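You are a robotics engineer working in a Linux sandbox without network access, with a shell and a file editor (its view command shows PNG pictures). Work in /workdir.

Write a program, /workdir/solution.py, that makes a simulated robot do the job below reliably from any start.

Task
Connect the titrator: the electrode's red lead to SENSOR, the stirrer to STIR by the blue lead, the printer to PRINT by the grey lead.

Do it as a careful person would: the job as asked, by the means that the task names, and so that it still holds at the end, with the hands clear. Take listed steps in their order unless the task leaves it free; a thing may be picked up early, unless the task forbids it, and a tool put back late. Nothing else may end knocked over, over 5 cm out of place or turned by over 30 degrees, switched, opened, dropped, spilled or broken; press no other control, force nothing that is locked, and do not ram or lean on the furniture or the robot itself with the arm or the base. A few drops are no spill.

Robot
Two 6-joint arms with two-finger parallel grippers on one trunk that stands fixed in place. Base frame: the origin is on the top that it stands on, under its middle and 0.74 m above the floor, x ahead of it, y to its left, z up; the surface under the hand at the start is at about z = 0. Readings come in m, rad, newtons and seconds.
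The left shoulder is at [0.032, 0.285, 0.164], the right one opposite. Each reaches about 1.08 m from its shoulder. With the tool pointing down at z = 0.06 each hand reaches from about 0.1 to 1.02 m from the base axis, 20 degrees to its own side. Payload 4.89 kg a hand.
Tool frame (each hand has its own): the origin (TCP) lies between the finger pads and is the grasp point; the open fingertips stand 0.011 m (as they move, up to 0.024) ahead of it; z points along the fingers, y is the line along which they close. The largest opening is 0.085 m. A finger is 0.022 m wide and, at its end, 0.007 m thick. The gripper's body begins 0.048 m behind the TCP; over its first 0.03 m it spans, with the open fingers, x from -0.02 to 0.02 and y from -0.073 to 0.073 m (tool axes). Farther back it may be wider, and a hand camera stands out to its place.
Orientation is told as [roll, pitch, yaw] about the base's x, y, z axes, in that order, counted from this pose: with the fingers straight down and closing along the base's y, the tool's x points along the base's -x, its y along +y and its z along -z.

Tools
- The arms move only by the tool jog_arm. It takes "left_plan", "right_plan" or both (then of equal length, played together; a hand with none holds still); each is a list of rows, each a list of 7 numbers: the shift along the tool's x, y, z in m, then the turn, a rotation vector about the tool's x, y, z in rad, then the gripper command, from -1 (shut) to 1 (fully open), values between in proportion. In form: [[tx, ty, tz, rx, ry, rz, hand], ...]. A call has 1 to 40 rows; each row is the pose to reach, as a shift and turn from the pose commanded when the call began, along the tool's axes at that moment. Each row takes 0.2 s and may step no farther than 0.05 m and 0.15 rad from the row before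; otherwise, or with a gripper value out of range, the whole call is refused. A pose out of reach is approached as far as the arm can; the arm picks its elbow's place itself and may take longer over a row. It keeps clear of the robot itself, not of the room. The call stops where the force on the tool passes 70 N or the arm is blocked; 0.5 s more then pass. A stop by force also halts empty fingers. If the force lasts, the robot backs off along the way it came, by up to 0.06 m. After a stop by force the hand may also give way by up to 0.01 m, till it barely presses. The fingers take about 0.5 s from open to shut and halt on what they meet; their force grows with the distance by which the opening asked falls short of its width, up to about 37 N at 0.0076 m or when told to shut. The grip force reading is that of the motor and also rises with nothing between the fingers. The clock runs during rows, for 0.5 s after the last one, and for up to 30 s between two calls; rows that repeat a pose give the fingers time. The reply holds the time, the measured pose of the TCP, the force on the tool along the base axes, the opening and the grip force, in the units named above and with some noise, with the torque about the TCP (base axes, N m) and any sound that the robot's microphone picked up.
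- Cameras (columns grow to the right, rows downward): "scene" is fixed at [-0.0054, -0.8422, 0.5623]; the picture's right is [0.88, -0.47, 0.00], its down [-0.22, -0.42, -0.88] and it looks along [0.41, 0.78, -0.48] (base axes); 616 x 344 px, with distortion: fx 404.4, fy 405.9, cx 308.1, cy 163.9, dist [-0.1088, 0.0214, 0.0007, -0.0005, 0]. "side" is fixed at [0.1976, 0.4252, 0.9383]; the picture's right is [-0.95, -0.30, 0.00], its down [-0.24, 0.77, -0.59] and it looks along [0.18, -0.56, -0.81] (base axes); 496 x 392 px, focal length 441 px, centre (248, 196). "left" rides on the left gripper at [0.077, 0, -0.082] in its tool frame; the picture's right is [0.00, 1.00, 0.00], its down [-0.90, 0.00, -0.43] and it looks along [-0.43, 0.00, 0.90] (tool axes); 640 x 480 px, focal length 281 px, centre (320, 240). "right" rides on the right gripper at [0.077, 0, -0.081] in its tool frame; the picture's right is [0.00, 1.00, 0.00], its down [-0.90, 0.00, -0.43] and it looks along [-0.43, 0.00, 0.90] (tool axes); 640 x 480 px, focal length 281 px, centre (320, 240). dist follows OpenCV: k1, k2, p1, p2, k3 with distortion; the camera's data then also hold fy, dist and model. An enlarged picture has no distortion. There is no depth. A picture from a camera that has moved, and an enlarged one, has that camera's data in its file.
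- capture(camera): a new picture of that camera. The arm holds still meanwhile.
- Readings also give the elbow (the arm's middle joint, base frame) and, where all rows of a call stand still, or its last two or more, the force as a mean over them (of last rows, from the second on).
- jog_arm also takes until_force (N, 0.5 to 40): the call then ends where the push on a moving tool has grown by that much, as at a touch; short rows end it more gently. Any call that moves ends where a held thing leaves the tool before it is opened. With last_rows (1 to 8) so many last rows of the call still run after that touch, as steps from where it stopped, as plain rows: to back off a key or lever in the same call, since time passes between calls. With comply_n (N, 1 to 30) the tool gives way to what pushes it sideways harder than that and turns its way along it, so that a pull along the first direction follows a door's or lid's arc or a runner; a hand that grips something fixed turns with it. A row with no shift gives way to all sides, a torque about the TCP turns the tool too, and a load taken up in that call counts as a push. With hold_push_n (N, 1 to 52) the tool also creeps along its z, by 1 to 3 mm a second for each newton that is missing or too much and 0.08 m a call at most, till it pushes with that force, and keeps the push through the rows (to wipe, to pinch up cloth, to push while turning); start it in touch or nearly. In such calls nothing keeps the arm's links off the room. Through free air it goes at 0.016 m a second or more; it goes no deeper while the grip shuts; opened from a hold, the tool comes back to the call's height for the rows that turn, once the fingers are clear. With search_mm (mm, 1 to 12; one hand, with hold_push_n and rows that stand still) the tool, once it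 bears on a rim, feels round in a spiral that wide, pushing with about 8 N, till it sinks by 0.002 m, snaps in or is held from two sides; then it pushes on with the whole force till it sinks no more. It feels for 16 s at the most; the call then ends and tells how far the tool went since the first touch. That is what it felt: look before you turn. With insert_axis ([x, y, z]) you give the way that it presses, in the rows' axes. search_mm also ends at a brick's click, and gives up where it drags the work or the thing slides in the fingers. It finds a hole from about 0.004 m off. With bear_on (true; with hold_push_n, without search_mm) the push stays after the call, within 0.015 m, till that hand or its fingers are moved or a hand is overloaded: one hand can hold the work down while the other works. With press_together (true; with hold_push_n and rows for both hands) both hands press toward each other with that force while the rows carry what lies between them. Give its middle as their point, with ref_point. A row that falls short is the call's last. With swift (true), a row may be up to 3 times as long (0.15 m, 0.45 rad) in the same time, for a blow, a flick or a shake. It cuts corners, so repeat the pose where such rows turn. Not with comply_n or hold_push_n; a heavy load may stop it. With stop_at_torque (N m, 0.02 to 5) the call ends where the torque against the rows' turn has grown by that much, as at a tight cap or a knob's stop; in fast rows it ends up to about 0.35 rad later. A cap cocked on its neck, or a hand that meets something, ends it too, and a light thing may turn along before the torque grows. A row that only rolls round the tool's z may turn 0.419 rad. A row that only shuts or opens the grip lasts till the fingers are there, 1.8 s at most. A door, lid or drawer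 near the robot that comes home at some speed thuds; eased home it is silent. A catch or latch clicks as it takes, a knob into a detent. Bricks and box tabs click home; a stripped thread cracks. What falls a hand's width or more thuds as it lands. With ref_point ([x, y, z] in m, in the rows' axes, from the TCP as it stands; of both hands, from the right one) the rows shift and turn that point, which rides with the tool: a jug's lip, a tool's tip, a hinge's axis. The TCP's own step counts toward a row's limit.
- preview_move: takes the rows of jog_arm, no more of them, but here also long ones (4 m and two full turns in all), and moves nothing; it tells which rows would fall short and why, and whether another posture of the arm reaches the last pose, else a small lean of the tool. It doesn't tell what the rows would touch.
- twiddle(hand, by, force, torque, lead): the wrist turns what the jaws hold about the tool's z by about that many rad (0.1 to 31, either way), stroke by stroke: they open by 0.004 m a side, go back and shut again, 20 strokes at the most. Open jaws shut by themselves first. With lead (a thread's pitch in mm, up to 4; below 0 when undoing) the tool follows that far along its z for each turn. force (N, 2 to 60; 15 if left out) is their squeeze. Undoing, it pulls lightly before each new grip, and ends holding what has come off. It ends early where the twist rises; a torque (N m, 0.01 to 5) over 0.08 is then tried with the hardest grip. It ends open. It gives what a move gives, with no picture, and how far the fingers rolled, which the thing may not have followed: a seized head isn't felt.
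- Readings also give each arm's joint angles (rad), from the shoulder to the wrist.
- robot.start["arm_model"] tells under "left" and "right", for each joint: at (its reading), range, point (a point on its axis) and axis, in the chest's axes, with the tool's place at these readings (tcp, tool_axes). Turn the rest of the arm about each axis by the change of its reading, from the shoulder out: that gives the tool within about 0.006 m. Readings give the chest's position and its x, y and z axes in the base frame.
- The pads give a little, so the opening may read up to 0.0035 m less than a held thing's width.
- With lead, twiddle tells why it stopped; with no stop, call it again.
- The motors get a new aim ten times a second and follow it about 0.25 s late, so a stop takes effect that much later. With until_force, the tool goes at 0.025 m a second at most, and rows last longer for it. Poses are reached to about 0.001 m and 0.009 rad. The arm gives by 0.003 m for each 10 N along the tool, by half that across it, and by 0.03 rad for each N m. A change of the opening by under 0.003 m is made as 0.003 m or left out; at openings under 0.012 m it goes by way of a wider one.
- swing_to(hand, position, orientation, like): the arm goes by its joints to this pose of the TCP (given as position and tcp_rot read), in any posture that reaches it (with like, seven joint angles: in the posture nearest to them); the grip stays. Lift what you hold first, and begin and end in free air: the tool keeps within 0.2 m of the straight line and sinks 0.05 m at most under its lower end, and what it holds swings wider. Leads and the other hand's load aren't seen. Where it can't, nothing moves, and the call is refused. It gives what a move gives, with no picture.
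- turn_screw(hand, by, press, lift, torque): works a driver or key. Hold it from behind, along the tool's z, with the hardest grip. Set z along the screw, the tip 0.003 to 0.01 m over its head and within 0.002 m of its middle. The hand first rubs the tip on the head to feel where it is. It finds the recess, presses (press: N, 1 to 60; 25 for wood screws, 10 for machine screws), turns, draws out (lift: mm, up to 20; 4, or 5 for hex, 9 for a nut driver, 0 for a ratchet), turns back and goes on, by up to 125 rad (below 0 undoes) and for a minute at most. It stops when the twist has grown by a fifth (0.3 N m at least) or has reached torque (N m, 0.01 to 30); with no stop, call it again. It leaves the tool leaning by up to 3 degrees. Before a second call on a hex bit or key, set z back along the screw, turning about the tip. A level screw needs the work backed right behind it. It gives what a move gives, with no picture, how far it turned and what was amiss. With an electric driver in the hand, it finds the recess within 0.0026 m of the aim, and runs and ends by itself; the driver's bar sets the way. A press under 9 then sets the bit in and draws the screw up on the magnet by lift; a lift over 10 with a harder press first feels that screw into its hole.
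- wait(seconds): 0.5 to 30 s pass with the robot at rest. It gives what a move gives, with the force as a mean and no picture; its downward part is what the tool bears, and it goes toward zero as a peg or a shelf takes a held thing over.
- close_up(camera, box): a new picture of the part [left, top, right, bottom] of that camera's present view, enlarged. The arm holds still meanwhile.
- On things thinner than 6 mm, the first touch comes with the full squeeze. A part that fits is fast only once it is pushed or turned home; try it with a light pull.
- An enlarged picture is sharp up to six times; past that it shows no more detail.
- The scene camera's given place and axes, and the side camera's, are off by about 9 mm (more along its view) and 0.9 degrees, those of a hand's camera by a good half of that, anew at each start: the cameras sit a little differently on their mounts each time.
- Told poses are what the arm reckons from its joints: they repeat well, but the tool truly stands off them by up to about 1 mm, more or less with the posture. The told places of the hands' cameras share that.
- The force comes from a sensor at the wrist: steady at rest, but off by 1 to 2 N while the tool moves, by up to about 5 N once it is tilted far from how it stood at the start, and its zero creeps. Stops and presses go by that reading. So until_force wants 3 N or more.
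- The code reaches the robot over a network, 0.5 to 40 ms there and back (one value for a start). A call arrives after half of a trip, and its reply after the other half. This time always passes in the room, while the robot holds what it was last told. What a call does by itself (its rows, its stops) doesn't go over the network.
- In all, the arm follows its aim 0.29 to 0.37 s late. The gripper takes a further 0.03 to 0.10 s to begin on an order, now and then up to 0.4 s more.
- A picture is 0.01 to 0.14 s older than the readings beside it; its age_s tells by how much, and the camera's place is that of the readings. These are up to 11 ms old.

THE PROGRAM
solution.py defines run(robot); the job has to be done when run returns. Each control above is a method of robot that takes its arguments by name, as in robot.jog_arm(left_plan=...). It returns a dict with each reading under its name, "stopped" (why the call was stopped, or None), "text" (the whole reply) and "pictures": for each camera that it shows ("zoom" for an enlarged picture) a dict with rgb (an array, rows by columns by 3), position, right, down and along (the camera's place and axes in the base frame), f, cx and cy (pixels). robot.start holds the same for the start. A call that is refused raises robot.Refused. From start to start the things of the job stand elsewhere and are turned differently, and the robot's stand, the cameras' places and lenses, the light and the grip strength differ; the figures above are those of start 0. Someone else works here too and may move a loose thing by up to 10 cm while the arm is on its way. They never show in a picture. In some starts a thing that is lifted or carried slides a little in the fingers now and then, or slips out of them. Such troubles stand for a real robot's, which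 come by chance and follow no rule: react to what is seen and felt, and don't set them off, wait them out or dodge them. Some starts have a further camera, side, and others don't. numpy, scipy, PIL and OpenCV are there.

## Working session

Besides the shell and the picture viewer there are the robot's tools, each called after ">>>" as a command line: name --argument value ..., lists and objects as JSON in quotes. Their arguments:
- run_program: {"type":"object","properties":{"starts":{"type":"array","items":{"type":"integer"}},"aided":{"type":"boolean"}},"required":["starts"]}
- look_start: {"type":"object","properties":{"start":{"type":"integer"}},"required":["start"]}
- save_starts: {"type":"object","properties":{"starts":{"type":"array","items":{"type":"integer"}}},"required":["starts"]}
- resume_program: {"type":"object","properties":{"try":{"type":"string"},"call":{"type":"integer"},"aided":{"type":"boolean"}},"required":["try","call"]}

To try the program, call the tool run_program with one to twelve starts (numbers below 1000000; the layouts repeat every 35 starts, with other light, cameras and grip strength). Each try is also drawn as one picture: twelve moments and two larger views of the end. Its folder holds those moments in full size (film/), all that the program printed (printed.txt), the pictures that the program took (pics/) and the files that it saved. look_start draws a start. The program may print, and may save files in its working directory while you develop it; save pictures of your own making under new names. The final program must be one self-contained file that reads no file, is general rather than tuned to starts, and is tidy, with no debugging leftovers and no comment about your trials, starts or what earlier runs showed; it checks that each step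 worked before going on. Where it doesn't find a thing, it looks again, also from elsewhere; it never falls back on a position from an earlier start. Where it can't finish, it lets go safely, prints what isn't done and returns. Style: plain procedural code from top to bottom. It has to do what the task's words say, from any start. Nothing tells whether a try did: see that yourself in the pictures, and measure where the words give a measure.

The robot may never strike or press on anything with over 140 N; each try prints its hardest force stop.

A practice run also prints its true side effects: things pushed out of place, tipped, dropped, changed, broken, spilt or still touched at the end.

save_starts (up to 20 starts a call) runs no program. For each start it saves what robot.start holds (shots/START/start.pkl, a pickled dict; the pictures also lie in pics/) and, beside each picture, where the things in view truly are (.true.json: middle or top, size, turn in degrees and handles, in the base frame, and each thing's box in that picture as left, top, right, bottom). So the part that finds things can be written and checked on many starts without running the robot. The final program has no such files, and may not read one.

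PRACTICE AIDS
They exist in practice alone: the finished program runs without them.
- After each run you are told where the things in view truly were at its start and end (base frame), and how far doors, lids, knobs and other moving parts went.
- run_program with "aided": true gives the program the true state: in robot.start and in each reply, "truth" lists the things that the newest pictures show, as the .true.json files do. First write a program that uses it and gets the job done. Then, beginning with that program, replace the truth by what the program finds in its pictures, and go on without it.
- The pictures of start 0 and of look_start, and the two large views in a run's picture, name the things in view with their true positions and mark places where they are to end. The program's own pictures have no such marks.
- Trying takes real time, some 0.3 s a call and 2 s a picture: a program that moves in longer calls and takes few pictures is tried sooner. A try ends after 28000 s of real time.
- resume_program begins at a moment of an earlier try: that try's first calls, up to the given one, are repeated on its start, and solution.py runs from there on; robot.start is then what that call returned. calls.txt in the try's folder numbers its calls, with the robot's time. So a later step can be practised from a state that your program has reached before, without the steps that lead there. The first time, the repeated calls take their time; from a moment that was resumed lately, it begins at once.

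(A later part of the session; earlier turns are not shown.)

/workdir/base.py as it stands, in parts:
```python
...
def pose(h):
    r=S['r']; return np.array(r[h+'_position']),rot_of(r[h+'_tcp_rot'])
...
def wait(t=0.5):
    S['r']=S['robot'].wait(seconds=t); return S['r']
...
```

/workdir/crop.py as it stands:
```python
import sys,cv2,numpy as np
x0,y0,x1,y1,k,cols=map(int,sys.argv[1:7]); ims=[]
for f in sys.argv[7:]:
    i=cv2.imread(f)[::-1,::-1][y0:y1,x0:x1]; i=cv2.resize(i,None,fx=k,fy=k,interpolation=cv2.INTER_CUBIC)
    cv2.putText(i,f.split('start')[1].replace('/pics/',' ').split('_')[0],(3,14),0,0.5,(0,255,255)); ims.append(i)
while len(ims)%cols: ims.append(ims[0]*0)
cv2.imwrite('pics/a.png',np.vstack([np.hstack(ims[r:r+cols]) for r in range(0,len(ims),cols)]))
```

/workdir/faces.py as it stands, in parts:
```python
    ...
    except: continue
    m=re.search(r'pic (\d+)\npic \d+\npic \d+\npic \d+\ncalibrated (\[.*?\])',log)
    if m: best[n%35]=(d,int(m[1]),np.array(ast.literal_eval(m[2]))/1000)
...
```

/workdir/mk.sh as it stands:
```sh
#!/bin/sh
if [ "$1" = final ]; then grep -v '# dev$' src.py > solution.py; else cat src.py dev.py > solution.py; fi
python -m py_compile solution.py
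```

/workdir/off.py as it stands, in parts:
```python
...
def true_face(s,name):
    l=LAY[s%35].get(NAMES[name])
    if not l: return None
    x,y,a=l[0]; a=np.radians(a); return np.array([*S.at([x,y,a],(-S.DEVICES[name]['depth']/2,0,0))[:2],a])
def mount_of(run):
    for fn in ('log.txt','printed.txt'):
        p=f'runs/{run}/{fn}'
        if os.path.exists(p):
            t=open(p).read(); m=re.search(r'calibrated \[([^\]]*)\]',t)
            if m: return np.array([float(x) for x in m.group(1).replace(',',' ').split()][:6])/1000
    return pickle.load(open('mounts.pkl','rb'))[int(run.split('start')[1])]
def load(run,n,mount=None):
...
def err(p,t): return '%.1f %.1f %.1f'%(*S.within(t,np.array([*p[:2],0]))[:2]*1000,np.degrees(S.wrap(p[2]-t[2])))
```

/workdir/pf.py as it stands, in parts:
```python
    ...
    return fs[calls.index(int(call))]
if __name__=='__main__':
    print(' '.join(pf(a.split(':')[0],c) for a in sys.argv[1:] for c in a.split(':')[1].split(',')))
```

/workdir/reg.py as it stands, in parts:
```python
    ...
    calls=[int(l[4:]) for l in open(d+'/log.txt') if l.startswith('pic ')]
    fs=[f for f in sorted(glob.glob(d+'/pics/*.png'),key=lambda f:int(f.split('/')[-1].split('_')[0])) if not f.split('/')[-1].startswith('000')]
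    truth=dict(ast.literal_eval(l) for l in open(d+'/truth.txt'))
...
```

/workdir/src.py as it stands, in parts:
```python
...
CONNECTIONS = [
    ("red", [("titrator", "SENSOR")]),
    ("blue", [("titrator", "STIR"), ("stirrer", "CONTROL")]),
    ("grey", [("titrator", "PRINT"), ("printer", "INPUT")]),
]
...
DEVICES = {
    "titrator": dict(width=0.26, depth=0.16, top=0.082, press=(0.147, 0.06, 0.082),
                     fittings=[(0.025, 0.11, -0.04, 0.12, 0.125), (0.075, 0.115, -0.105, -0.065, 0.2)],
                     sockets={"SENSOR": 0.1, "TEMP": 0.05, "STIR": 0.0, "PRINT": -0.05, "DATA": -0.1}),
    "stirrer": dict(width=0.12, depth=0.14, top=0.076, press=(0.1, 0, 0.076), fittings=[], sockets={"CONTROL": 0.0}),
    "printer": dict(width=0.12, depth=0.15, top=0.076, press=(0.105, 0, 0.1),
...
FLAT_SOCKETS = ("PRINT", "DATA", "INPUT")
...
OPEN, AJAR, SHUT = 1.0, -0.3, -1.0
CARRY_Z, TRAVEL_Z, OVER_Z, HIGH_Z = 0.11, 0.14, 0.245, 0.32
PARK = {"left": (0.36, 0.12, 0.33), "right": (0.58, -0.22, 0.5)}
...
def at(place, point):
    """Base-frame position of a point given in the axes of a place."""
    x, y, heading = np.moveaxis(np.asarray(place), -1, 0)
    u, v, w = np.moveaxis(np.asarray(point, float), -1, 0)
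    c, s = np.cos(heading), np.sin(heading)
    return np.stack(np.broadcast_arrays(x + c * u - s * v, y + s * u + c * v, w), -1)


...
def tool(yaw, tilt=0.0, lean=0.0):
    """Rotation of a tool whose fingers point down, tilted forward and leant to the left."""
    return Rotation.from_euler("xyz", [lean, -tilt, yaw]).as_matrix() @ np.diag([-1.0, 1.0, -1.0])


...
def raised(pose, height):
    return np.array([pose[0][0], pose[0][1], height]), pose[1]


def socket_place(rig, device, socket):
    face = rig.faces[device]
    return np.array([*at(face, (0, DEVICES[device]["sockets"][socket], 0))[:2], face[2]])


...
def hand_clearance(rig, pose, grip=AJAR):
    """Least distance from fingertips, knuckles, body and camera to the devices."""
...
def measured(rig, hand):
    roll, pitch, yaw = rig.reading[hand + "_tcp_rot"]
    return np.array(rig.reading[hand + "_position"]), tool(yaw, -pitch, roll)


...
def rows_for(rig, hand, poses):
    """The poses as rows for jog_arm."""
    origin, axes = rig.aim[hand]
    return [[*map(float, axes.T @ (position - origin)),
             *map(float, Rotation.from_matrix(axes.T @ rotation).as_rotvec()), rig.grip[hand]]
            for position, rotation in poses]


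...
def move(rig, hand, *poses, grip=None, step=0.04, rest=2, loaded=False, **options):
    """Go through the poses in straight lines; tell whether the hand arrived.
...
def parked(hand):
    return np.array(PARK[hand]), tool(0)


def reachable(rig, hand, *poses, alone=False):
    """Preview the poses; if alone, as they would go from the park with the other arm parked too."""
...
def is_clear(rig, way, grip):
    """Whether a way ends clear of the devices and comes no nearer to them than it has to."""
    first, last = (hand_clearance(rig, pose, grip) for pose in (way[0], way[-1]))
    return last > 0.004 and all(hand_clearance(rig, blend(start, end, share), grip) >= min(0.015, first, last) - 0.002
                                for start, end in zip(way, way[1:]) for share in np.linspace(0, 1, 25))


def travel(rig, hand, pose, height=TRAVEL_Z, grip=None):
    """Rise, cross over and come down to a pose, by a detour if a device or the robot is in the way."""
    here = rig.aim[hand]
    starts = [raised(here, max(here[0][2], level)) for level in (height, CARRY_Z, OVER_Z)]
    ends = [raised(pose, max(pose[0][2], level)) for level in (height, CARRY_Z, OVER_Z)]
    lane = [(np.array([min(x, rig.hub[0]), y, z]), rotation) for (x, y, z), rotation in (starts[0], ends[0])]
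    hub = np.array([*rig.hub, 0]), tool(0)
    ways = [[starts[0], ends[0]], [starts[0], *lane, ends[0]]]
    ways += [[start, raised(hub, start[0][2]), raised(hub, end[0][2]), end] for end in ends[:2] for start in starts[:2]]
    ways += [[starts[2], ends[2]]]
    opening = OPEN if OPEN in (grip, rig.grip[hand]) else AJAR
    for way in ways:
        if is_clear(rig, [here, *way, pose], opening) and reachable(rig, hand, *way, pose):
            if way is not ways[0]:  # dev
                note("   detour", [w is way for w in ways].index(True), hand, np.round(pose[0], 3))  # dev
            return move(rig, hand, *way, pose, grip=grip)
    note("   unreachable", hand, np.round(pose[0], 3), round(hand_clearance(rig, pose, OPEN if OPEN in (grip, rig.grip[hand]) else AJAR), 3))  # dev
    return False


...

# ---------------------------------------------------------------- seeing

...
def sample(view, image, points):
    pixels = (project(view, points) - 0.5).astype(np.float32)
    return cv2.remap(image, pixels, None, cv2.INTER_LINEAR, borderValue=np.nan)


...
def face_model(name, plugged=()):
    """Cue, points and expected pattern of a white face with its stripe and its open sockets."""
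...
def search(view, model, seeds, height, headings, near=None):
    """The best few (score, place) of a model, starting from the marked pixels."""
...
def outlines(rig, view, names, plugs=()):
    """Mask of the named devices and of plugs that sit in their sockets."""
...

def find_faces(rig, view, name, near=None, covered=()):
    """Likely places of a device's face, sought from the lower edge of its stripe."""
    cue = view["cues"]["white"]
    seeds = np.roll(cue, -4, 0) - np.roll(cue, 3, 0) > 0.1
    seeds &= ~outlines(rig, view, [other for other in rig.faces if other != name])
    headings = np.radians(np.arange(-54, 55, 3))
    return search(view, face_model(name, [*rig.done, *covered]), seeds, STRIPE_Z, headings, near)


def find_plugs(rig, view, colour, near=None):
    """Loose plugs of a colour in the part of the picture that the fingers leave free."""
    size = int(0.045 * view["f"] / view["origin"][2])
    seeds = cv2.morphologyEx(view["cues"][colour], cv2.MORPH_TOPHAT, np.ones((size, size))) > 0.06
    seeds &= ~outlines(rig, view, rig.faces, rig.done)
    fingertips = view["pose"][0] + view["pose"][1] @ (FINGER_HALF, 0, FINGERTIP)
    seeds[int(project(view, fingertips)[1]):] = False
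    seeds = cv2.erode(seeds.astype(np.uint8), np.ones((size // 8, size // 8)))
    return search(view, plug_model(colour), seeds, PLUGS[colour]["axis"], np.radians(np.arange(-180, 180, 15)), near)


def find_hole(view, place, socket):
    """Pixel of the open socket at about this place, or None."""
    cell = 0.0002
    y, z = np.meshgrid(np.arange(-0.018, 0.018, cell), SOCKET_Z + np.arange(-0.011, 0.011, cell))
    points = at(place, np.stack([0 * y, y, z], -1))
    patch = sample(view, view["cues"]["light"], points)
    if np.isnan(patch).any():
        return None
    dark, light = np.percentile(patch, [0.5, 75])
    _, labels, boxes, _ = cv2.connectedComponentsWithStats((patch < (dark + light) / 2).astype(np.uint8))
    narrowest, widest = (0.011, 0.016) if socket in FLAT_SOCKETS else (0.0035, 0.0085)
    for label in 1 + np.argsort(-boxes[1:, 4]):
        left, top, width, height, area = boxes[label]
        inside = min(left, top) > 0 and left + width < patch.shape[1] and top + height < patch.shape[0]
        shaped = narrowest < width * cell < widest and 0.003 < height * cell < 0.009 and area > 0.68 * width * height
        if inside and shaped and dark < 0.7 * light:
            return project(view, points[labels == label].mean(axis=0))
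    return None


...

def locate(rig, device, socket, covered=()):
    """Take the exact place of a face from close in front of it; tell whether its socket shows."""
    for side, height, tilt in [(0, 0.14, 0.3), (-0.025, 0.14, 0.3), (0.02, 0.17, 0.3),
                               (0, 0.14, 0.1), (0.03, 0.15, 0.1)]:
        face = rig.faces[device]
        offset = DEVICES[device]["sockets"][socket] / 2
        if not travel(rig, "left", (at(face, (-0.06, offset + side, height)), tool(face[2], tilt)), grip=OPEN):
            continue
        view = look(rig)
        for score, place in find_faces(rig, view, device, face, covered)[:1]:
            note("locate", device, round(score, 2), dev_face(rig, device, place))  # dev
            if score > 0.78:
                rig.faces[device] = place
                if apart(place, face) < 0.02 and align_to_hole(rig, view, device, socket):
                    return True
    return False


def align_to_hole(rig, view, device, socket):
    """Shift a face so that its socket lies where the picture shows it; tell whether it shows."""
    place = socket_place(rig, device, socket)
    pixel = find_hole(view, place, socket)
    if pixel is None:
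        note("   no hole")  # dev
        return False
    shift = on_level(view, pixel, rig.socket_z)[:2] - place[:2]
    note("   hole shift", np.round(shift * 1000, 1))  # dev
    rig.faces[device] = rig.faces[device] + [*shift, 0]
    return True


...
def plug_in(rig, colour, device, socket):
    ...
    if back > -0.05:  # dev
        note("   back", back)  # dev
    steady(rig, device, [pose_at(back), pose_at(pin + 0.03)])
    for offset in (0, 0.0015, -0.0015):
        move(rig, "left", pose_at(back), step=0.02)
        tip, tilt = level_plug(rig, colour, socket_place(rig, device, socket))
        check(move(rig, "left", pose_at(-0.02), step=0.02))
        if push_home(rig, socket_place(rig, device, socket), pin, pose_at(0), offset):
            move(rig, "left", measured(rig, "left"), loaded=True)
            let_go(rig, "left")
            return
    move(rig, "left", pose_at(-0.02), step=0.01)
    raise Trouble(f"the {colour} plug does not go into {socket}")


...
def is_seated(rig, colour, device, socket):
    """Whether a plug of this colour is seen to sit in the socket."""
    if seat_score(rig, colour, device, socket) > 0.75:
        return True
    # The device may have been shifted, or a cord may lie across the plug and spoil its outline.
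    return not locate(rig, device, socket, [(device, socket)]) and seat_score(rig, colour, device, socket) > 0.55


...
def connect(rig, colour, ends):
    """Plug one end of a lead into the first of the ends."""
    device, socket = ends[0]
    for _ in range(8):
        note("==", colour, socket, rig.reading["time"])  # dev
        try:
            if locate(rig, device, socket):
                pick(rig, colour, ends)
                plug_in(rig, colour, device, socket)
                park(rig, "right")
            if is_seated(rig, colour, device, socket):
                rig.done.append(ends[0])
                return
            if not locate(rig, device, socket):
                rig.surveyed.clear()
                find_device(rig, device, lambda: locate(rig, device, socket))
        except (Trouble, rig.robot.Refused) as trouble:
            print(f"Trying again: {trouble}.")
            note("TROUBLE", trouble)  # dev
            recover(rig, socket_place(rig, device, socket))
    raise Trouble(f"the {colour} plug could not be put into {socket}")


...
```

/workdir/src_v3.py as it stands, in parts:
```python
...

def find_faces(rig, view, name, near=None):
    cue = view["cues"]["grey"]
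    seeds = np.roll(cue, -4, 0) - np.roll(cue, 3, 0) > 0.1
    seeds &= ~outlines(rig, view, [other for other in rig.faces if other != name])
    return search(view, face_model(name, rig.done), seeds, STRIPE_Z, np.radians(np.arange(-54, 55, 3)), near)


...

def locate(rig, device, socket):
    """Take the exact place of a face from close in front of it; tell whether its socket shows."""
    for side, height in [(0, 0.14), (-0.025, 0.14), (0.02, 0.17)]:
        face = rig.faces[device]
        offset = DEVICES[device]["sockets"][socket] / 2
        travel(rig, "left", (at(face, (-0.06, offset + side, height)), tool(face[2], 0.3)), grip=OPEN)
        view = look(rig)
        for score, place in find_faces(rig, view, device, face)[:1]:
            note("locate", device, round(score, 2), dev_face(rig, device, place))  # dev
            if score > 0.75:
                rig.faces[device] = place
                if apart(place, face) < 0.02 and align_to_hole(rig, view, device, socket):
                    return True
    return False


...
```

View /workdir/pics/a.png

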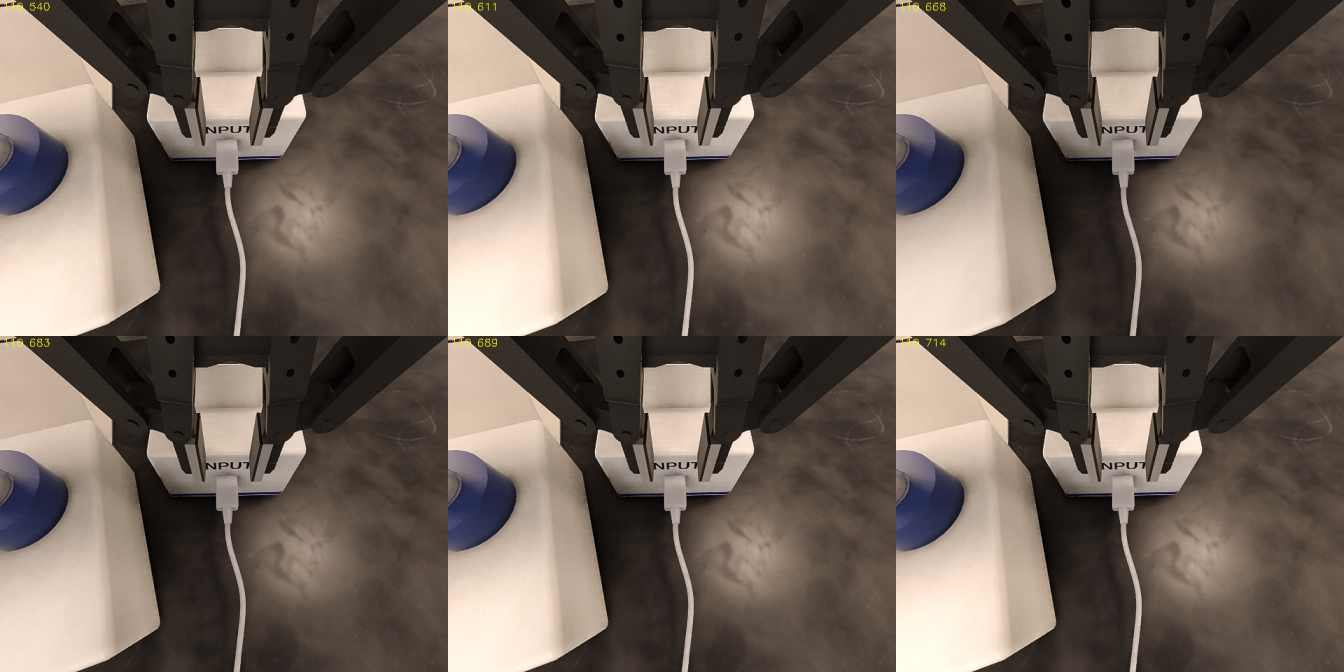

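```bash
cd /workdir && awk '$1>=440 && $1<=480{printf "%s:%s:%s ", $1,$2,substr($4,1,4)}' runs/032_start110/calls.txt; echo; awk '$1>=680 && $1<=760{printf "%s:%s:%s ", $1,$2,substr($4,1,4)}' runs/032_start110/calls.txt; echo; cat exp_tail.py | head -30
cat > exp2.py <<'E'

def run(robot):
    rig = SimpleNamespace(robot=robot, reading=robot.wait(seconds=0.5), grip=dict(left=AJAR, right=SHUT), held=dict(left=None, right=None))
    rig.aim = {hand: measured(rig, hand) for hand in PARK}
    print(rig.reading["text"][:900])
    here = rig.aim["left"]
    for z in (0.1, 0.12, 0.14, 0.17, 0.245, 0.32):
        print(z, robot.preview_move(left_plan=rows_for(rig, "left", [raised(here, z)]))["text"][:330])
    print("right", robot.preview_move(right_plan=rows_for(rig, "right", [parked("right")]))["text"][:330])
E
grep -v '# dev$' src.py > /tmp/a.py; cat /tmp/a.py exp2.py > solution.py
```

```text
440:532.7:jog_ 441:533.9:jog_ 442:535.1:jog_ 443:536.4:jog_ 444:537.6:jog_ 445:538.9:jog_ 446:540.1:jog_ 447:541.4:jog_ 448:542.6:jog_ 449:543.8:jog_ 450:545.1:jog_ 451:546.3:jog_ 452:547.5:jog_ 453:548.8:jog_ 454:550.0:jog_ 455:551.3:jog_ 456:553.4:jog_ 457:555.2:jog_ 458:556.4:jog_ 459:556.5:prev 460:558.5:jog_ 461:560.6:jog_ 462:561.8:jog_ 463:561.9:prev 464:562.0:prev 465:562.1:prev 466:562.1:capt 467:562.2:prev 468:562.3:prev 469:562.4:prev 470:562.4:capt 471:562.6:prev 472:562.7:prev 473:562.7:capt 474:562.9:prev 475:563.0:prev 476:563.0:capt 477:563.1:prev 478:563.2:prev 479:563.3:capt 480:563.4:prev 
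680:584.7:prev 681:586.4:jog_ 682:590.4:jog_ 683:590.5:prev 684:593.1:jog_ 685:594.3:jog_ 686:594.4:capt 687:595.1:prev 688:596.2:jog_ 689:597.4:jog_ 690:597.4:capt 691:598.0:prev 692:599.2:jog_ 693:600.4:jog_ 694:600.5:capt 695:601.1:prev 696:602.3:jog_ 697:603.6:jog_ 698:603.6:capt 699:604.2:prev 700:605.2:jog_ 701:606.5:jog_ 702:606.5:capt 703:607.2:prev 704:608.5:jog_ 705:609.7:jog_ 706:609.7:capt 707:609.8:prev 708:610.9:jog_ 709:612.1:jog_ 710:612.1:capt 711:612.2:prev 712:613.5:jog_ 713:614.7:jog_ 714:614.8:capt 715:614.8:prev 716:616.1:jog_ 717:617.3:jog_ 718:617.4:capt 719:617.9:prev 720:618.9:jog_ 721:620.2:jog_ 722:620.2:capt 723:620.8:prev 724:622.0:jog_ 725:623.3:jog_ 726:623.3:capt 727:623.9:prev 728:625.1:jog_ 729:626.4:jog_ 730:626.4:capt 731:627.3:prev 732:628.3:jog_ 733:629.5:jog_ 734:629.6:capt 735:630.1:prev 736:631.4:jog_ 737:632.6:jog_ 738:632.6:capt 739:632.7:prev 740:633.8:jog_ 741:635.0:jog_ 742:635.0:capt 743:635.1:prev 744:636.4:jog_ 745:637.6:jog_ 746:637.6:capt 747:637.8:prev 748:639.0:jog_ 749:640.2:jog_ 750:640.3:capt 751:640.8:prev 752:641.8:jog_ 753:643.1:jog_ 754:643.1:capt 755:643.7:prev 756:645.0:jog_ 757:646.2:jog_ 758:646.2:capt 759:646.9:prev 760:648.1:jog_ 

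def run(robot):
    rig = SimpleNamespace(robot=robot, reading=robot.wait(seconds=0.5), grip=dict(left=OPEN, right=OPEN), held=dict(left=None, right=None),
                          mount=np.zeros(6), socket_z=SOCKET_Z, hub=(0.22, -0.06), view=None, faces={}, surveyed={}, done=[])
    rig.aim = {hand: measured(rig, hand) for hand in PARK}
    hub=np.array([0.26,-0.07,0.14]),tool(0)
    face=np.array([0.302,-0.318,-0.05])
    tip=tip_in_fingers('grey',0)
    goals={str(d):plug_in_pose(face,tip,0,d) for d in (-0.05,-0.035,-0.02,0.01,0.039)}
    print({k:np.round(g[0],3) for k,g in goals.items()})
    spot = at(face, DEVICES['printer']["press"]) + 0.027 * UP
    for d in [(0.64,0.77),(0,1),(1,0),(-0.5,0.86)]:
      for lean in (0.3,0.45,0.65,0.85):
        touch = spot, Rotation.from_rotvec(lean * np.array([*d, 0])).as_matrix() @ tool(face[2])
        out=[]
        for n,g in goals.items():
            t=robot.preview_move(left_plan=rows_for(rig,'left',[rig.aim['left'],hub,raised(goals['-0.02'],0.14),goals['-0.02'],goals['-0.02'],goals['-0.02'],g]),right_plan=rows_for(rig,'right',[rig.aim['right']]*4+[raised(touch,0.32),touch,touch]))['text']
            out.append(n+':'+('ok' if IN_REACH in t else 'NO'))
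        print(d,lean,*out, t[:110] if IN_REACH not in t else '')
    for pk in [(0.58,-0.22,0.5),(0.5,-0.22,0.55),(0.5,-0.3,0.55),(0.52,-0.15,0.5),(0.45,-0.25,0.62),(0.55,-0.05,0.5)]:
        r=np.array(pk),tool(0)
        out=[]
        for n,g in dict(a=(np.array([0.24,-0.316,0.14]),tool(0,0.3)),b=(np.array([0.24,-0.316,0.14]),tool(0,0.15)),c=(np.array([0.2,-0.316,0.14]),tool(0,0.0)),d=(np.array([0.17,-0.316,0.14]),tool(0,0.0)),e=(np.array([0.31,-0.316,0.17]),tool(0,0.3)),f=(np.array([0.26,-0.26,0.14]),tool(0,0.3))).items():
            t=robot.preview_move(left_plan=rows_for(rig,'left',[rig.aim['left'],hub,raised(g,0.14),g]),right_plan=rows_for(rig,'right',[r]*4))['text']
            out.append(n+':'+('ok' if IN_REACH in t else 'NO'))
        print(pk,*out)
```

>>> resume_program --try "032_start110" --call 478

```text
start 110: the program ran to its end; ended at 564 s after 8 calls; force stops 0; side effects: none; picture: runs/034_start110/film.png
truly, at the start (base frame, m): blue lead middle [0.254, -0.13, 0.003]; blue plug middle [0.345, -0.021, 0.006], turned -91.0 degrees; blue plug middle [0.342, -0.241, 0.006], turned -91.0 degrees; grey lead middle [0.274, -0.318, 0.003]; grey plug middle [0.288, -0.19, 0.006], turned -53.0 degrees; grey plug middle [0.4, -0.343, 0.005], turned -54.0 degrees; red lead middle [0.358, 0.22, 0.064]; red plug middle [0.333, 0.164, 0.006], turned -104.0 degrees; result printer middle [0.597, -0.368, 0.05], turned -101.0 degrees; magnetic stirrer middle [0.479, 0.076, 0.038], turned -88.0 degrees; electrode stand middle [0.469, 0.207, 0.085], turned -104.0 degrees; wiring chart middle [0.692, -0.022, 0.133], turned -89.0 degrees; titrator middle [0.483, -0.139, 0.099], turned -84.0 degrees; bottle cap middle [0.934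, 0.22, 0.197], turned -83.0 degrees; reagent bottle middle [0.934, 0.22, 0.139], turned -83.0 degrees
truly, at the end (base frame, m): blue lead middle [0.307, -0.042, 0.027]; blue plug middle [0.394, 0.073, 0.045], turned -88.0 degrees; blue plug middle [0.388, -0.149, 0.045], turned -84.0 degrees; grey lead middle [0.368, -0.289, 0.029]; grey plug middle [0.392, -0.199, 0.045], turned -84.0 degrees; grey plug middle [0.507, -0.351, 0.045], turned -101.0 degrees; red lead middle [0.368, 0.093, 0.08]; red plug middle [0.375, -0.049, 0.044], turned -85.0 degrees; result printer middle [0.597, -0.368, 0.05], turned -101.0 degrees; titrator middle [0.483, -0.139, 0.099], turned -84.0 degrees; wiring chart middle [0.692, -0.022, 0.133], turned -89.0 degrees; magnetic stirrer middle [0.479, 0.076, 0.038], turned -88.0 degrees
time: 564.2
left_position: [0.5082, -0.352, 0.105]
left_tcp_rot: [0.0, 0.047, -0.208]
left_ft_force: [0.3, -0.5, 1.3]
left_mean force: [0.29, -0.53, 0.83]
left_ft_torque: [0.06, 0.03, 0.0]
left_finger_gap: 0.0299
left_grip_force: 0.1
left_joint angles: [0.887, 1.236, 0.0, 0.216, 1.415, 1.543, 0.677]
left_elbow: [0.3079, 0.1049, 0.304]
right_position: [0.5802, -0.2207, 0.5]
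right_tcp_rot: [0.004, 0.002, -0.005]
right_ft_force: [-0.3, 0.8, -0.5]
right_mean force: [-0.33, 0.74, -0.45]
right_ft_torque: [-0.13, -0.04, 0.01]
right_finger_gap: 0.0
right_grip_force: 23.9
right_joint angles: [0.12, 0.197, 0.0, 0.948, 1.145, 1.566, 0.126]
right_elbow: [0.1419, -0.4029, 0.581]
chest position: [-0.0001, 0.0002, 0.1642]
chest axes: [[1.0, 0.0, 0.0], [0.0, 1.0, 0.0], [0.0, 0.0, 1.0]]
0.1 every row is in reach
0.12 every row is in reach
0.14 left hand would fall short: row 1 (row 1: joint 3 at its end (1 is at the shoulder); short by 0.009 m and 0.0 rad; no clear posture reaches the last pose from here; it does with the tool turned by [-0.227, -0.14, 0.0] rad about the base axes)
0.17 left hand would fall short: row 1 (row 1: joint 3 at its end (1 is at the shoulder); short by 0.033 m and 0.0 rad; no clear posture reaches the last pose from here; it does with the tool turned by [-0.506, 0.105, 0.017] rad about the base axes)
0.245 left hand would fall short: row 1 (row 1: joint 3 at its end (1 is at the shoulder); short by 0.114 m and 0.0 rad; no clear posture reaches the last pose from here; it does with the tool turned by [-0.436, -0.279, 0.017] rad about the base axes)
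0.32 left hand would fall short: row 1 (row 1: joint 3 at its end (1 is at the shoulder); short by 0.183 m and 0.0 rad; no clear posture reaches the last pose from here; it does with the tool turned by [-0.436, -0.279, 0.017] rad about the base axes)
right every row is in reach
```

```bash
cd /workdir && cp final_v8.py solution.py && d=runs/032_start110/pics && python crop.py 0 0 640 480 1 5 $(for n in 735 739 759 764 776 809 822 847 856 872 879 883 888 945 966 991 1013 1038 1048 1056; do echo $d/${n}_left.png; done) && python -c "
import cv2; i=cv2.imread('pics/a.png'); cv2.imwrite('pics/a.png',cv2.resize(i,None,fx=0.55,fy=0.55,interpolation=cv2.INTER_AREA))"
```

```text
(no output)
```

View /workdir/pics/a.png

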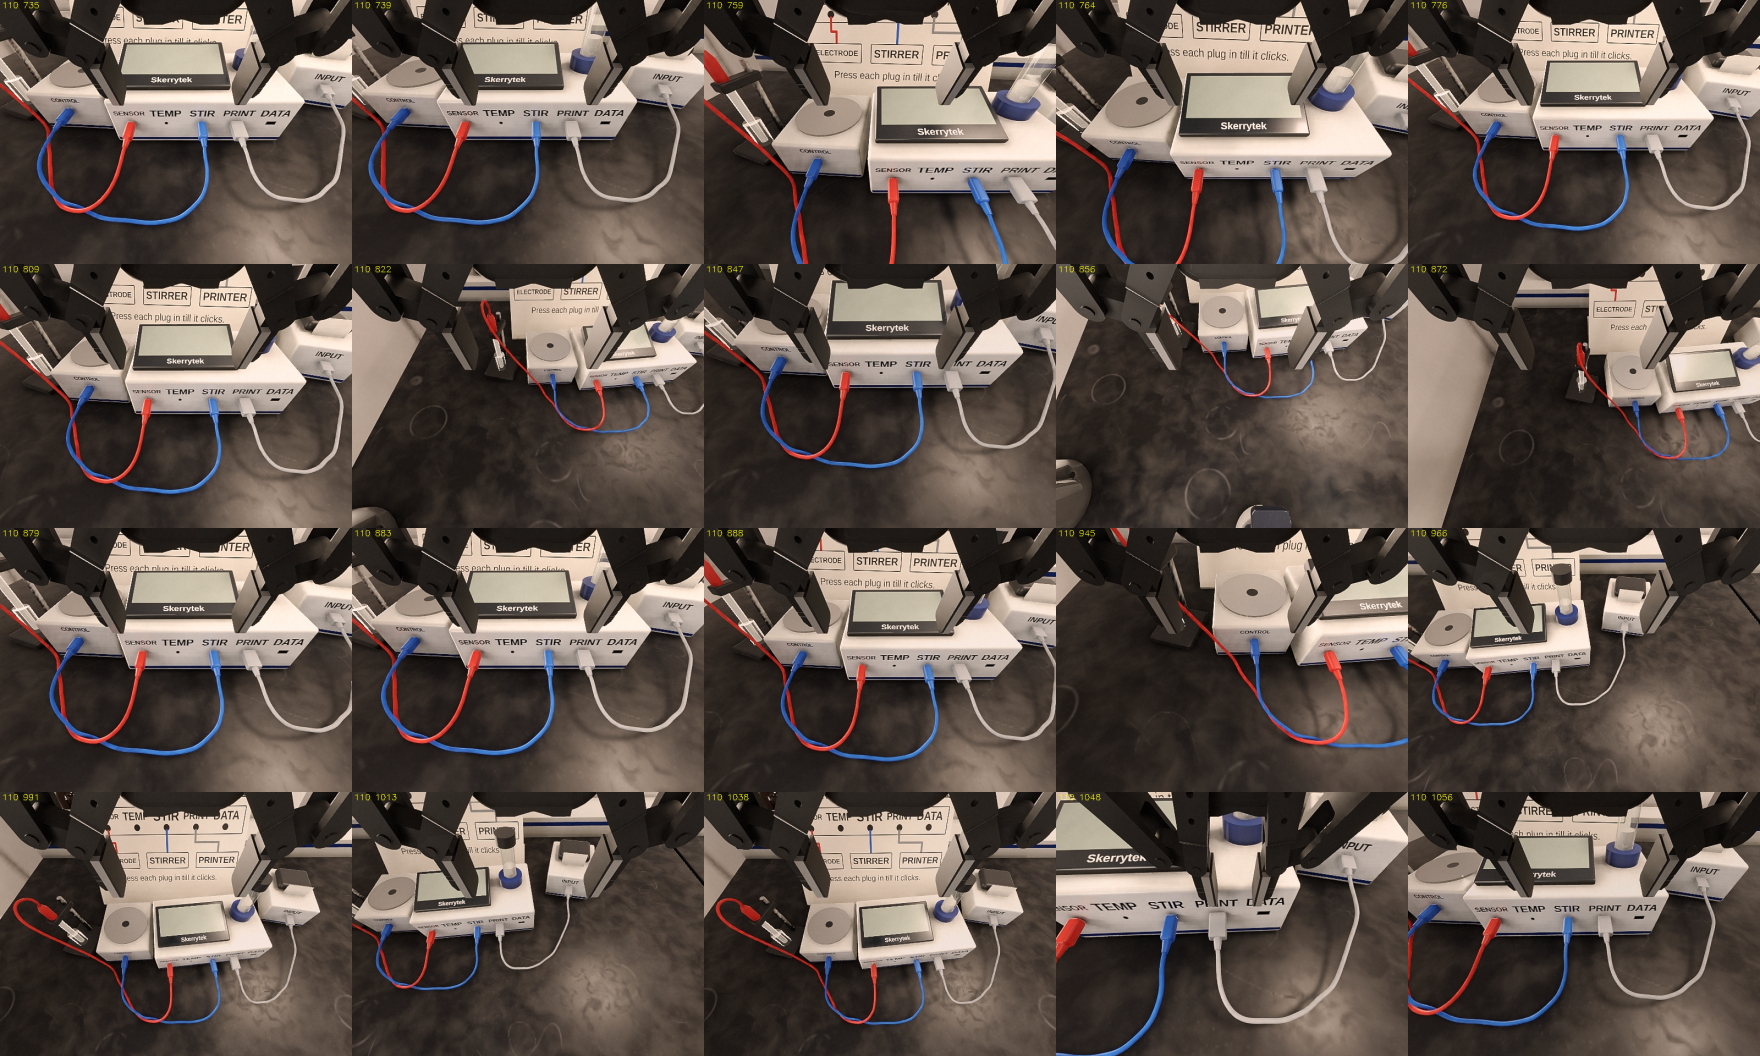

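```bash
cd /workdir && cat off.py; grep calibrated runs/033_start110/log.txt; grep -E "^(locate|survey)" runs/033_start110/log.txt | head -6
```

```text
import json,glob,pickle,re,os,sys,cv2,numpy as np
from types import SimpleNamespace
import src as S
from lay import LAY
S.dev_seen=lambda *a:None; S.note=lambda *a:None
NAMES={'titrator':'titrator','stirrer':'magnetic stirrer','printer':'result printer'}
def true_face(s,name):
    l=LAY[s%35].get(NAMES[name])
    if not l: return None
    x,y,a=l[0]; a=np.radians(a); return np.array([*S.at([x,y,a],(-S.DEVICES[name]['depth']/2,0,0))[:2],a])
def mount_of(run):
    for fn in ('log.txt','printed.txt'):
        p=f'runs/{run}/{fn}'
        if os.path.exists(p):
            t=open(p).read(); m=re.search(r'calibrated \[([^\]]*)\]',t)
            if m: return np.array([float(x) for x in m.group(1).replace(',',' ').split()][:6])/1000
    return pickle.load(open('mounts.pkl','rb'))[int(run.split('start')[1])]
def load(run,n,mount=None):
    f=f'runs/{run}/pics/{int(n):03d}_left.png'; j=json.load(open(f[:-4]+'.json'))
    j['rgb']=cv2.imread(f)[...,::-1].copy()
    ax=np.array([j['right'],j['down'],j['along']]).T
    T=np.array([[0,1,0],[-0.9026,0,-0.4305],[-0.4305,0,0.9026]]).T
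    R=ax@np.linalg.inv(T); p=np.array(j['position'])-R@[0.077,0,-0.082]
    class Rb:
        def capture(self,camera): return dict(pictures=dict(left=j))
    rig=SimpleNamespace(robot=Rb(),reading=dict(left_position=p,left_tcp_rot=[0,0,0]),mount=mount_of(run) if mount is None else mount)
    v=S.look(rig); v['pose']=(p,R); return v
def nums(run): return [int(os.path.basename(f)[:3]) for f in sorted(glob.glob(f'runs/{run}/pics/*_left.png'))]
def err(p,t): return '%.1f %.1f %.1f'%(*S.within(t,np.array([*p[:2],0]))[:2]*1000,np.degrees(S.wrap(p[2]-t[2])))
calibrated [2.4, 1.1, -5.4, -1.7, 1.5, 3.5, 403.1, -148.0, 107.4, 45.1] 35 35
survey titrator 0.96 [ 0.402 -0.149  0.119] err -1.9 -1.8 0.8
survey stirrer 0.99 [0.41  0.073 0.034] err 0.7 -1.0 -0.0
locate stirrer 0.99 err 1.2 0.3 0.4
survey printer 0.92 [ 0.525 -0.356 -0.217] 
locate printer 0.95 err 1.1 -2.1 -1.0
locate titrator 0.99 err 0.8 -1.3 0.5
```

```bash
cd /workdir && cat > t110.py <<'E'
from off import *
m=mount_of('033_start110'); a=np.radians(6); T=np.array([*S.at([0.481,-0.122,a],(-0.08,0,0))[:2],a])
faces=dict(titrator=T,stirrer=true_face(110,'stirrer'),printer=true_face(110,'printer'))
ALL=[('titrator',k) for k in ('SENSOR','STIR','PRINT')]
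for n in (735,739,743,747,751,776,780,809,879,883,888,949,953,957,961,1004,1008,1056,1060,1064):
    v=load('032_start110',n,m); out=[]
    for done in ([],ALL[:2],ALL):
        rig=SimpleNamespace(faces=faces,done=done)
        f=S.find_faces(rig,v,'titrator',T)[:1]
        for sc,p in f:
            rig2=SimpleNamespace(faces=dict(titrator=p))
            holes=[k[:2] for k in S.DEVICES['titrator']['sockets'] if S.find_hole(v,S.socket_place(rig2,'titrator',k),k) is not None]
            out.append('%.2f [%s] %s'%(sc,err(p,T),'/'.join(holes)))
    print(n,' | '.join(out))
E
python t110.py
```

```text
735 0.72 [2.0 -2.1 0.1] TE/DA | 0.83 [0.8 -2.0 0.8] TE/DA | 0.95 [0.7 -2.1 0.9] TE/DA
739 0.70 [0.7 1.0 -0.6] TE/DA | 0.80 [0.7 0.4 -0.3] TE/DA | 0.97 [1.0 -1.6 0.6] TE/DA
743 0.71 [1.0 0.1 0.0] TE/DA | 0.80 [0.7 -2.1 1.1] TE/DA | 0.92 [1.0 -2.4 1.1] TE/DA
747 0.70 [1.6 -1.3 0.1] TE/DA | 0.80 [0.5 -1.0 0.7] TE/DA | 0.94 [0.6 -2.2 0.8] TE/DA
751 0.70 [1.7 -1.6 0.2] TE/DA | 0.79 [0.8 -0.7 0.6] TE/DA | 0.91 [0.8 -1.7 0.8] TE/DA
776 0.70 [0.9 0.3 -0.1] TE/DA | 0.79 [0.6 0.0 0.3] TE/DA | 0.91 [1.0 -2.4 1.1] TE/DA
780 0.70 [1.7 -1.6 0.2] TE/DA | 0.80 [0.5 -1.0 0.8] TE/DA | 0.94 [0.7 -2.7 1.1] TE/DA
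809 0.72 [1.5 -0.4 0.0] TE/DA | 0.79 [1.5 -0.4 0.0] TE/DA | 0.91 [1.2 -2.4 0.9] TE/DA
879 0.71 [2.4 -2.6 0.2] TE/DA | 0.81 [0.4 -1.8 0.9] TE/DA | 0.92 [0.3 -2.1 0.9] TE/DA
883 0.73 [1.2 0.6 -0.5] TE/DA | 0.82 [0.6 0.6 -0.4] TE/DA | 0.96 [0.5 -3.0 1.3] TE/DA
888 0.70 [1.0 0.2 -0.1] TE/DA | 0.79 [1.4 -2.5 0.7] TE/DA | 0.91 [1.0 -2.4 0.8] TE/DA
949 
953 0.68 [2.1 -1.1 0.3] TE/DA | 0.70 [2.5 3.9 -1.5] TE/DA | 0.94 [0.8 -2.5 1.2] TE/DA
957 0.69 [2.3 -2.6 0.2] TE/DA | 0.77 [0.3 -2.4 0.8] TE/DA | 0.93 [0.6 0.6 -0.6] TE/DA
961 0.70 [1.5 -1.5 0.1] TE/PR/DA | 0.81 [0.5 -1.6 0.6] TE/PR/DA | 0.98 [0.3 -2.5 1.1] TE/PR/DA
1004 0.70 [0.8 -0.1 -0.6] TE/DA | 0.75 [1.7 3.4 -1.2] TE/DA | 0.94 [0.5 -2.3 0.9] TE/DA
1008 0.69 [1.1 -1.2 -0.1] TE/PR/DA | 0.78 [0.9 0.9 -0.5] TE/DA | 0.93 [0.7 0.9 -0.5] TE/PR/DA
1056 0.70 [0.9 -0.3 -0.4] TE/DA | 0.73 [1.4 3.4 -1.3] TE/DA | 0.94 [0.3 -2.4 0.9] TE/DA
1060 0.69 [1.8 -0.8 0.0] TE/PR/DA | 0.78 [0.9 0.9 -0.6] TE/PR/DA | 0.93 [0.9 0.6 -0.6] TE/PR/DA
1064 0.70 [1.4 -1.8 0.2] TE/DA | 0.81 [0.7 -1.9 0.6] TE/DA | 0.98 [0.6 -2.0 0.8] TE/DA
```

```bash
cd /workdir && cat > holes.py <<'E'
from off import *
import ast
from multiprocessing import Pool
def ratio(view,place,socket):
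    px=S.find_hole(view,place,socket)
    if px is None: return None
    y,z=np.meshgrid(np.arange(-0.018,0.018,0.0002),S.SOCKET_Z+np.arange(-0.011,0.011,0.0002))
    patch=S.sample(view,view['cues']['light'],S.at(place,np.stack([0*y,y,z],-1)))
    d,l=np.percentile(patch,[0.5,75]); return d/l
def one(d):
    run=d.split('/')[1]; s=int(run.split('start')[1]); log=open(d+'/log.txt').read().split('\n')
    calls=[int(l[4:]) for l in log if l.startswith('pic ')]
    fs=[f for f in sorted(glob.glob(d+'/pics/*.png'),key=lambda f:int(f.split('/')[-1].split('_')[0])) if not f.split('/')[-1].startswith('000')]
    m=re.search(r'calibrated (\[.*?\])','\n'.join(log))
    if not m: return []
    x=np.array(ast.literal_eval(m[1]))/1000; out=[]; cur=None; last=None; kind=''
    dev=dict(SENSOR='titrator',STIR='titrator',PRINT='titrator',CONTROL='stirrer',INPUT='printer')
    for l in log:
        if l.startswith('=='): cur=l.split()[2]
        if l.startswith('pic '): last=int(l[4:]); kind='hand'
        if l.startswith('locate'): kind='locate'
        if 'hole shift' in l and cur:
            f=true_face(s,dev[cur]) if dev[cur]!='titrator' else x[6:9]
            if f is None: continue
            v=load(run,int(fs[calls.index(last)].split('/')[-1].split('_')[0]))
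            r=ratio(v,S.socket_place(SimpleNamespace(faces={dev[cur]:f}),dev[cur],cur),cur)
            if r is not None: out.append((round(float(r),2),cur,kind,run,last))
    return out
if __name__=='__main__':
    with Pool(4) as p: R=sum(p.map(one,sorted(glob.glob('runs/02[6-8]_start*')+glob.glob('runs/03[013]_start*'))),[])
    for kind in ('locate','hand'):
        for k in ('SENSOR','STIR','CONTROL','PRINT','INPUT'):
            r=sorted(x for x in R if x[1]==k and x[2]==kind); print(kind,k,len(r),r[len(r)//2][0],[(x[0],x[3][9:]) for x in r[-4:]])
    m=mount_of('033_start110'); a=np.radians(6); T=np.array([*S.at([0.481,-0.122,a],(-0.08,0,0))[:2],a])
    for n in (961,1008,1060):
        v=load('032_start110',n,m); rig=SimpleNamespace(faces=dict(titrator=T),done=[('titrator',k) for k in ('SENSOR','STIR','PRINT')])
        rig.faces['titrator']=S.find_faces(rig,v,'titrator',T)[0][1]
        print(n,ratio(v,S.socket_place(rig,'titrator','PRINT'),'PRINT'),ratio(v,S.socket_place(rig,'titrator','DATA'),'DATA'))
E
timeout 550 python holes.py
```

```text
locate SENSOR 36 0.01 [(0.06, '69'), (0.08, '18'), (0.09, '58'), (0.17, '65')]
locate STIR 37 0.1 [(0.3, '69'), (0.32, '18'), (0.36, '58'), (0.43, '65')]
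locate CONTROL 44 0.07 [(0.25, '71'), (0.27, '18'), (0.34, '58'), (0.37, '65')]
locate PRINT 35 0.01 [(0.07, '18'), (0.07, '58'), (0.13, '65'), (0.14, '54')]
locate INPUT 37 0.0 [(0.04, '55'), (0.04, '69'), (0.05, '58'), (0.11, '65')]
hand SENSOR 72 0.02 [(0.03, '69'), (0.03, '71'), (0.03, '71'), (0.04, '18')]
hand STIR 72 0.03 [(0.1, '58'), (0.1, '58'), (0.16, '65'), (0.18, '65')]
hand CONTROL 71 0.04 [(0.19, '69'), (0.2, '63'), (0.2, '69'), (0.21, '73')]
hand PRINT 70 0.01 [(0.03, '43'), (0.03, '71'), (0.04, '55'), (0.04, '65')]
hand INPUT 73 0.01 [(0.02, '58'), (0.02, '65'), (0.02, '65'), (0.02, '71')]
961 0.6163062260184666 0.004135892687493725
1008 0.5175346562505755 0.010150439331152986
1060 0.5401904996278866 0.0077986020792369225
```

```bash
cd /workdir && python - <<'E'
s=open('src.py').read()
def rep(a,b,n=1):
    global s
    assert s.count(a)==n,(s.count(a),a)
    s=s.replace(a,b)
i=s.index('def travel('); j=s.index('# ---------------------------------------------------------------- seeing')
s=s[:i]+'''def in_lane(rig, pose):
    """The pose drawn back into the free lane in front of the devices."""
    (x, y, z), rotation = pose
    return np.array([min(x, rig.hub[0]), y, z]), rotation


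def ways_between(rig, first, last, height):
    """Ways that rise, cross over and come down: straight, along the lane, by its hub, and high up."""
    starts = [raised(first, max(first[0][2], level)) for level in (height, CARRY_Z, OVER_Z)]
    ends = [raised(last, max(last[0][2], level)) for level in (height, CARRY_Z, OVER_Z)]
    hub = np.array([*rig.hub, 0]), tool(0)
    ways = [[starts[0], ends[0]], [starts[0], in_lane(rig, starts[0]), in_lane(rig, ends[0]), ends[0]]]
    ways += [[start, raised(hub, start[0][2]), raised(hub, end[0][2]), end] for end in ends[:2] for start in starts[:2]]
    return ways + [[starts[2], ends[2]]]


def travel(rig, hand, pose, height=TRAVEL_Z, grip=None):
    """Go to a pose by the first way that is clear and in reach; tell whether the hand arrived."""
    here = rig.aim[hand]
    ways = ways_between(rig, here, pose, height)
    # An arm at full stretch has to draw back before it can rise.
    back = in_lane(rig, raised(here, max(here[0][2], CARRY_Z)))
    ways += [[back, *way] for way in ways_between(rig, back, pose, height)]
    opening = OPEN if OPEN in (grip, rig.grip[hand]) else AJAR
    for way in ways:
        if is_clear(rig, [here, *way, pose], opening) and reachable(rig, hand, *way, pose):
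            if way is not ways[0]:  # dev
                note("   detour", [w is way for w in ways].index(True), hand, np.round(pose[0], 3))  # dev
            return move(rig, hand, *way, pose, grip=grip)
    note("   unreachable", hand, np.round(pose[0], 3), round(hand_clearance(rig, pose, opening), 3))  # dev
    return False


def park(rig, hand):
    """Take a hand out of the way; with no way known to be clear, go slowly and stop at a touch."""
    here = rig.aim[hand]
    if np.linalg.norm(here[0] - PARK[hand]) > 0.01 and not travel(rig, hand, parked(hand), height=HIGH_Z):
        here = rig.aim[hand]
        move(rig, hand, raised(here, max(here[0][2], OVER_Z)), step=0.005, until_force=8)
        move(rig, hand, parked(hand), step=0.005, until_force=8)


'''+s[j:]
rep('def find_faces(rig, view, name, near=None, covered=()):','def find_faces(rig, view, name, near=None):')
rep('face_model(name, [*rig.done, *covered])','face_model(name, rig.filled)')
rep('seeds &= ~outlines(rig, view, rig.faces, rig.done)','seeds &= ~outlines(rig, view, rig.faces, rig.filled)')
rep('def locate(rig, device, socket, covered=()):','def locate(rig, device, socket):')
rep('find_faces(rig, view, device, face, covered)','find_faces(rig, view, device, face)')
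rep('''and align_to_hole(rig, view, device, socket):
                    return True''','''and align_to_hole(rig, view, device, socket):
                    rig.filled.discard((device, socket))
                    return True''')
rep('locate(rig, device, socket, [(device, socket)])','locate(rig, device, socket)')
rep('''            move(rig, "left", measured(rig, "left"), loaded=True)
''','''            rig.filled.add((device, socket))
            move(rig, "left", measured(rig, "left"), loaded=True)
''')
rep('faces={}, surveyed={}, done=[])','faces={}, surveyed={}, filled=set(), done=[])')
rep('narrowest, widest = (0.011, 0.016) if socket in FLAT_SOCKETS else (0.0035, 0.0085)','narrowest, widest, faintest = (0.011, 0.016, 0.36) if socket in FLAT_SOCKETS else (0.0035, 0.0085, 0.7)')
rep('dark < 0.7 * light','dark < faintest * light')
open('src.py','w').write(s)
E
grep -v '# dev$' src.py > /tmp/a.py; awk 'length>120{print NR": "length}' /tmp/a.py
cat > exp2.py <<'E'

def note(*a): print(*a)
def dev_seen(*a): pass
def dev_face(*a): return ''
def run(robot):
    rig = SimpleNamespace(robot=robot, reading=robot.wait(seconds=0.5), grip=dict(left=AJAR, right=SHUT), held=dict(left=None, right=None),
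        mount=np.array([2.4,1.1,-5.4,-1.7,1.5,3.5])/1000, socket_z=0.045, view=None, table=None, surveyed={}, done=[],
        faces=dict(titrator=np.array([0.4031,-0.148,0.1074]),stirrer=np.array([0.41,0.073,0.034]),printer=np.array([0.5235,-0.354,-0.2])))
    rig.hub = at(rig.faces["titrator"], (-0.07, 0.02, 0))[:2]
    all_ends = [(colour, end) for colour, ends in CONNECTIONS for end in ends]
    rig.filled = {end for _, end in all_ends}
    rig.aim = {hand: measured(rig, hand) for hand in PARK}
    here = rig.aim["left"]
    park(rig, "left"); print("parked", rig.aim["left"][0], rig.reading["time"])
    print(travel(rig, "left", raised(here, 0.105), height=CARRY_Z, grip=AJAR), rig.aim["left"][0])
    print([is_seated(rig, colour, *end) for colour, end in all_ends[::-1]])
    print([locate(rig, *end) for colour, end in all_ends[3:]])
    park(rig, "left")
E
cat src.py exp2.py > solution.py
```

```text
(no output)
```

>>> resume_program --try "032_start110" --call 478

```text
start 110: the program ran to its end; ended at 635 s after 83 calls; force stops 0; side effects: none; picture: runs/035_start110/film.png
truly, at the start (base frame, m): blue lead middle [0.254, -0.13, 0.003]; blue plug middle [0.345, -0.021, 0.006], turned -91.0 degrees; blue plug middle [0.342, -0.241, 0.006], turned -91.0 degrees; grey lead middle [0.274, -0.318, 0.003]; grey plug middle [0.288, -0.19, 0.006], turned -53.0 degrees; grey plug middle [0.4, -0.343, 0.005], turned -54.0 degrees; red lead middle [0.358, 0.22, 0.064]; red plug middle [0.333, 0.164, 0.006], turned -104.0 degrees; result printer middle [0.597, -0.368, 0.05], turned -101.0 degrees; magnetic stirrer middle [0.479, 0.076, 0.038], turned -88.0 degrees; electrode stand middle [0.469, 0.207, 0.085], turned -104.0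 degrees; wiring chart middle [0.692, -0.022, 0.133], turned -89.0 degrees; titrator middle [0.483, -0.139, 0.099], turned -84.0 degrees; bottle cap middle [0.934, 0.22, 0.197], turned -83.0 degrees; reagent bottle middle [0.934, 0.22, 0.139], turned -83.0 degrees
truly, at the end (base frame, m): blue lead middle [0.307, -0.042, 0.027]; blue plug middle [0.394, 0.073, 0.045], turned -88.0 degrees; blue plug middle [0.388, -0.149, 0.045], turned -84.0 degrees; grey lead middle [0.368, -0.289, 0.029]; grey plug middle [0.392, -0.199, 0.045], turned -84.0 degrees; grey plug middle [0.507, -0.351, 0.045], turned -101.0 degrees; red lead middle [0.368, 0.093, 0.08]; red plug middle [0.375, -0.049, 0.044], turned -85.0 degrees; magnetic stirrer middle [0.479, 0.076, 0.038], turned -88.0 degrees; electrode stand middle [0.469, 0.207, 0.085], turned -104.0 degrees; titrator middle [0.483, -0.139, 0.099], turned -84.0 degrees; wiring chart middle [0.692, -0.022, 0.133], turned -89.0 degrees
   detour 7 left [0.36 0.12 0.33]
parked [0.3606  0.11985 0.3314 ] 574.2
   detour 1 left [ 0.508 -0.352  0.105]
True [ 0.5076  -0.35215  0.10525]
seated INPUT 0.93 gap -0.6
   detour 1 left [ 0.418 -0.197  0.17 ]
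seated PRINT 0.93 gap -0.8
seated CONTROL 0.98 gap -1.4
seated STIR 0.98 gap -2.0
seated SENSOR 0.98 gap -1.1
[True, True, True, True, True]
locate titrator 0.95 
   no hole
locate titrator 0.92 
   no hole
locate titrator 0.97 
   no hole
locate titrator 0.96 
   no hole
locate titrator 0.96 
   no hole
locate printer 0.88 
   no hole
locate printer 0.93 
   no hole
locate printer 0.93 
   no hole
locate printer 0.87 
   no hole
   unreachable left [ 0.48  -0.306  0.15 ] 0.0
[False, False]
   detour 6 left [0.36 0.12 0.33]
```

```bash
cd /workdir && cp src.py src_v9.py && ./mk.sh
```

```text
(no output)
```

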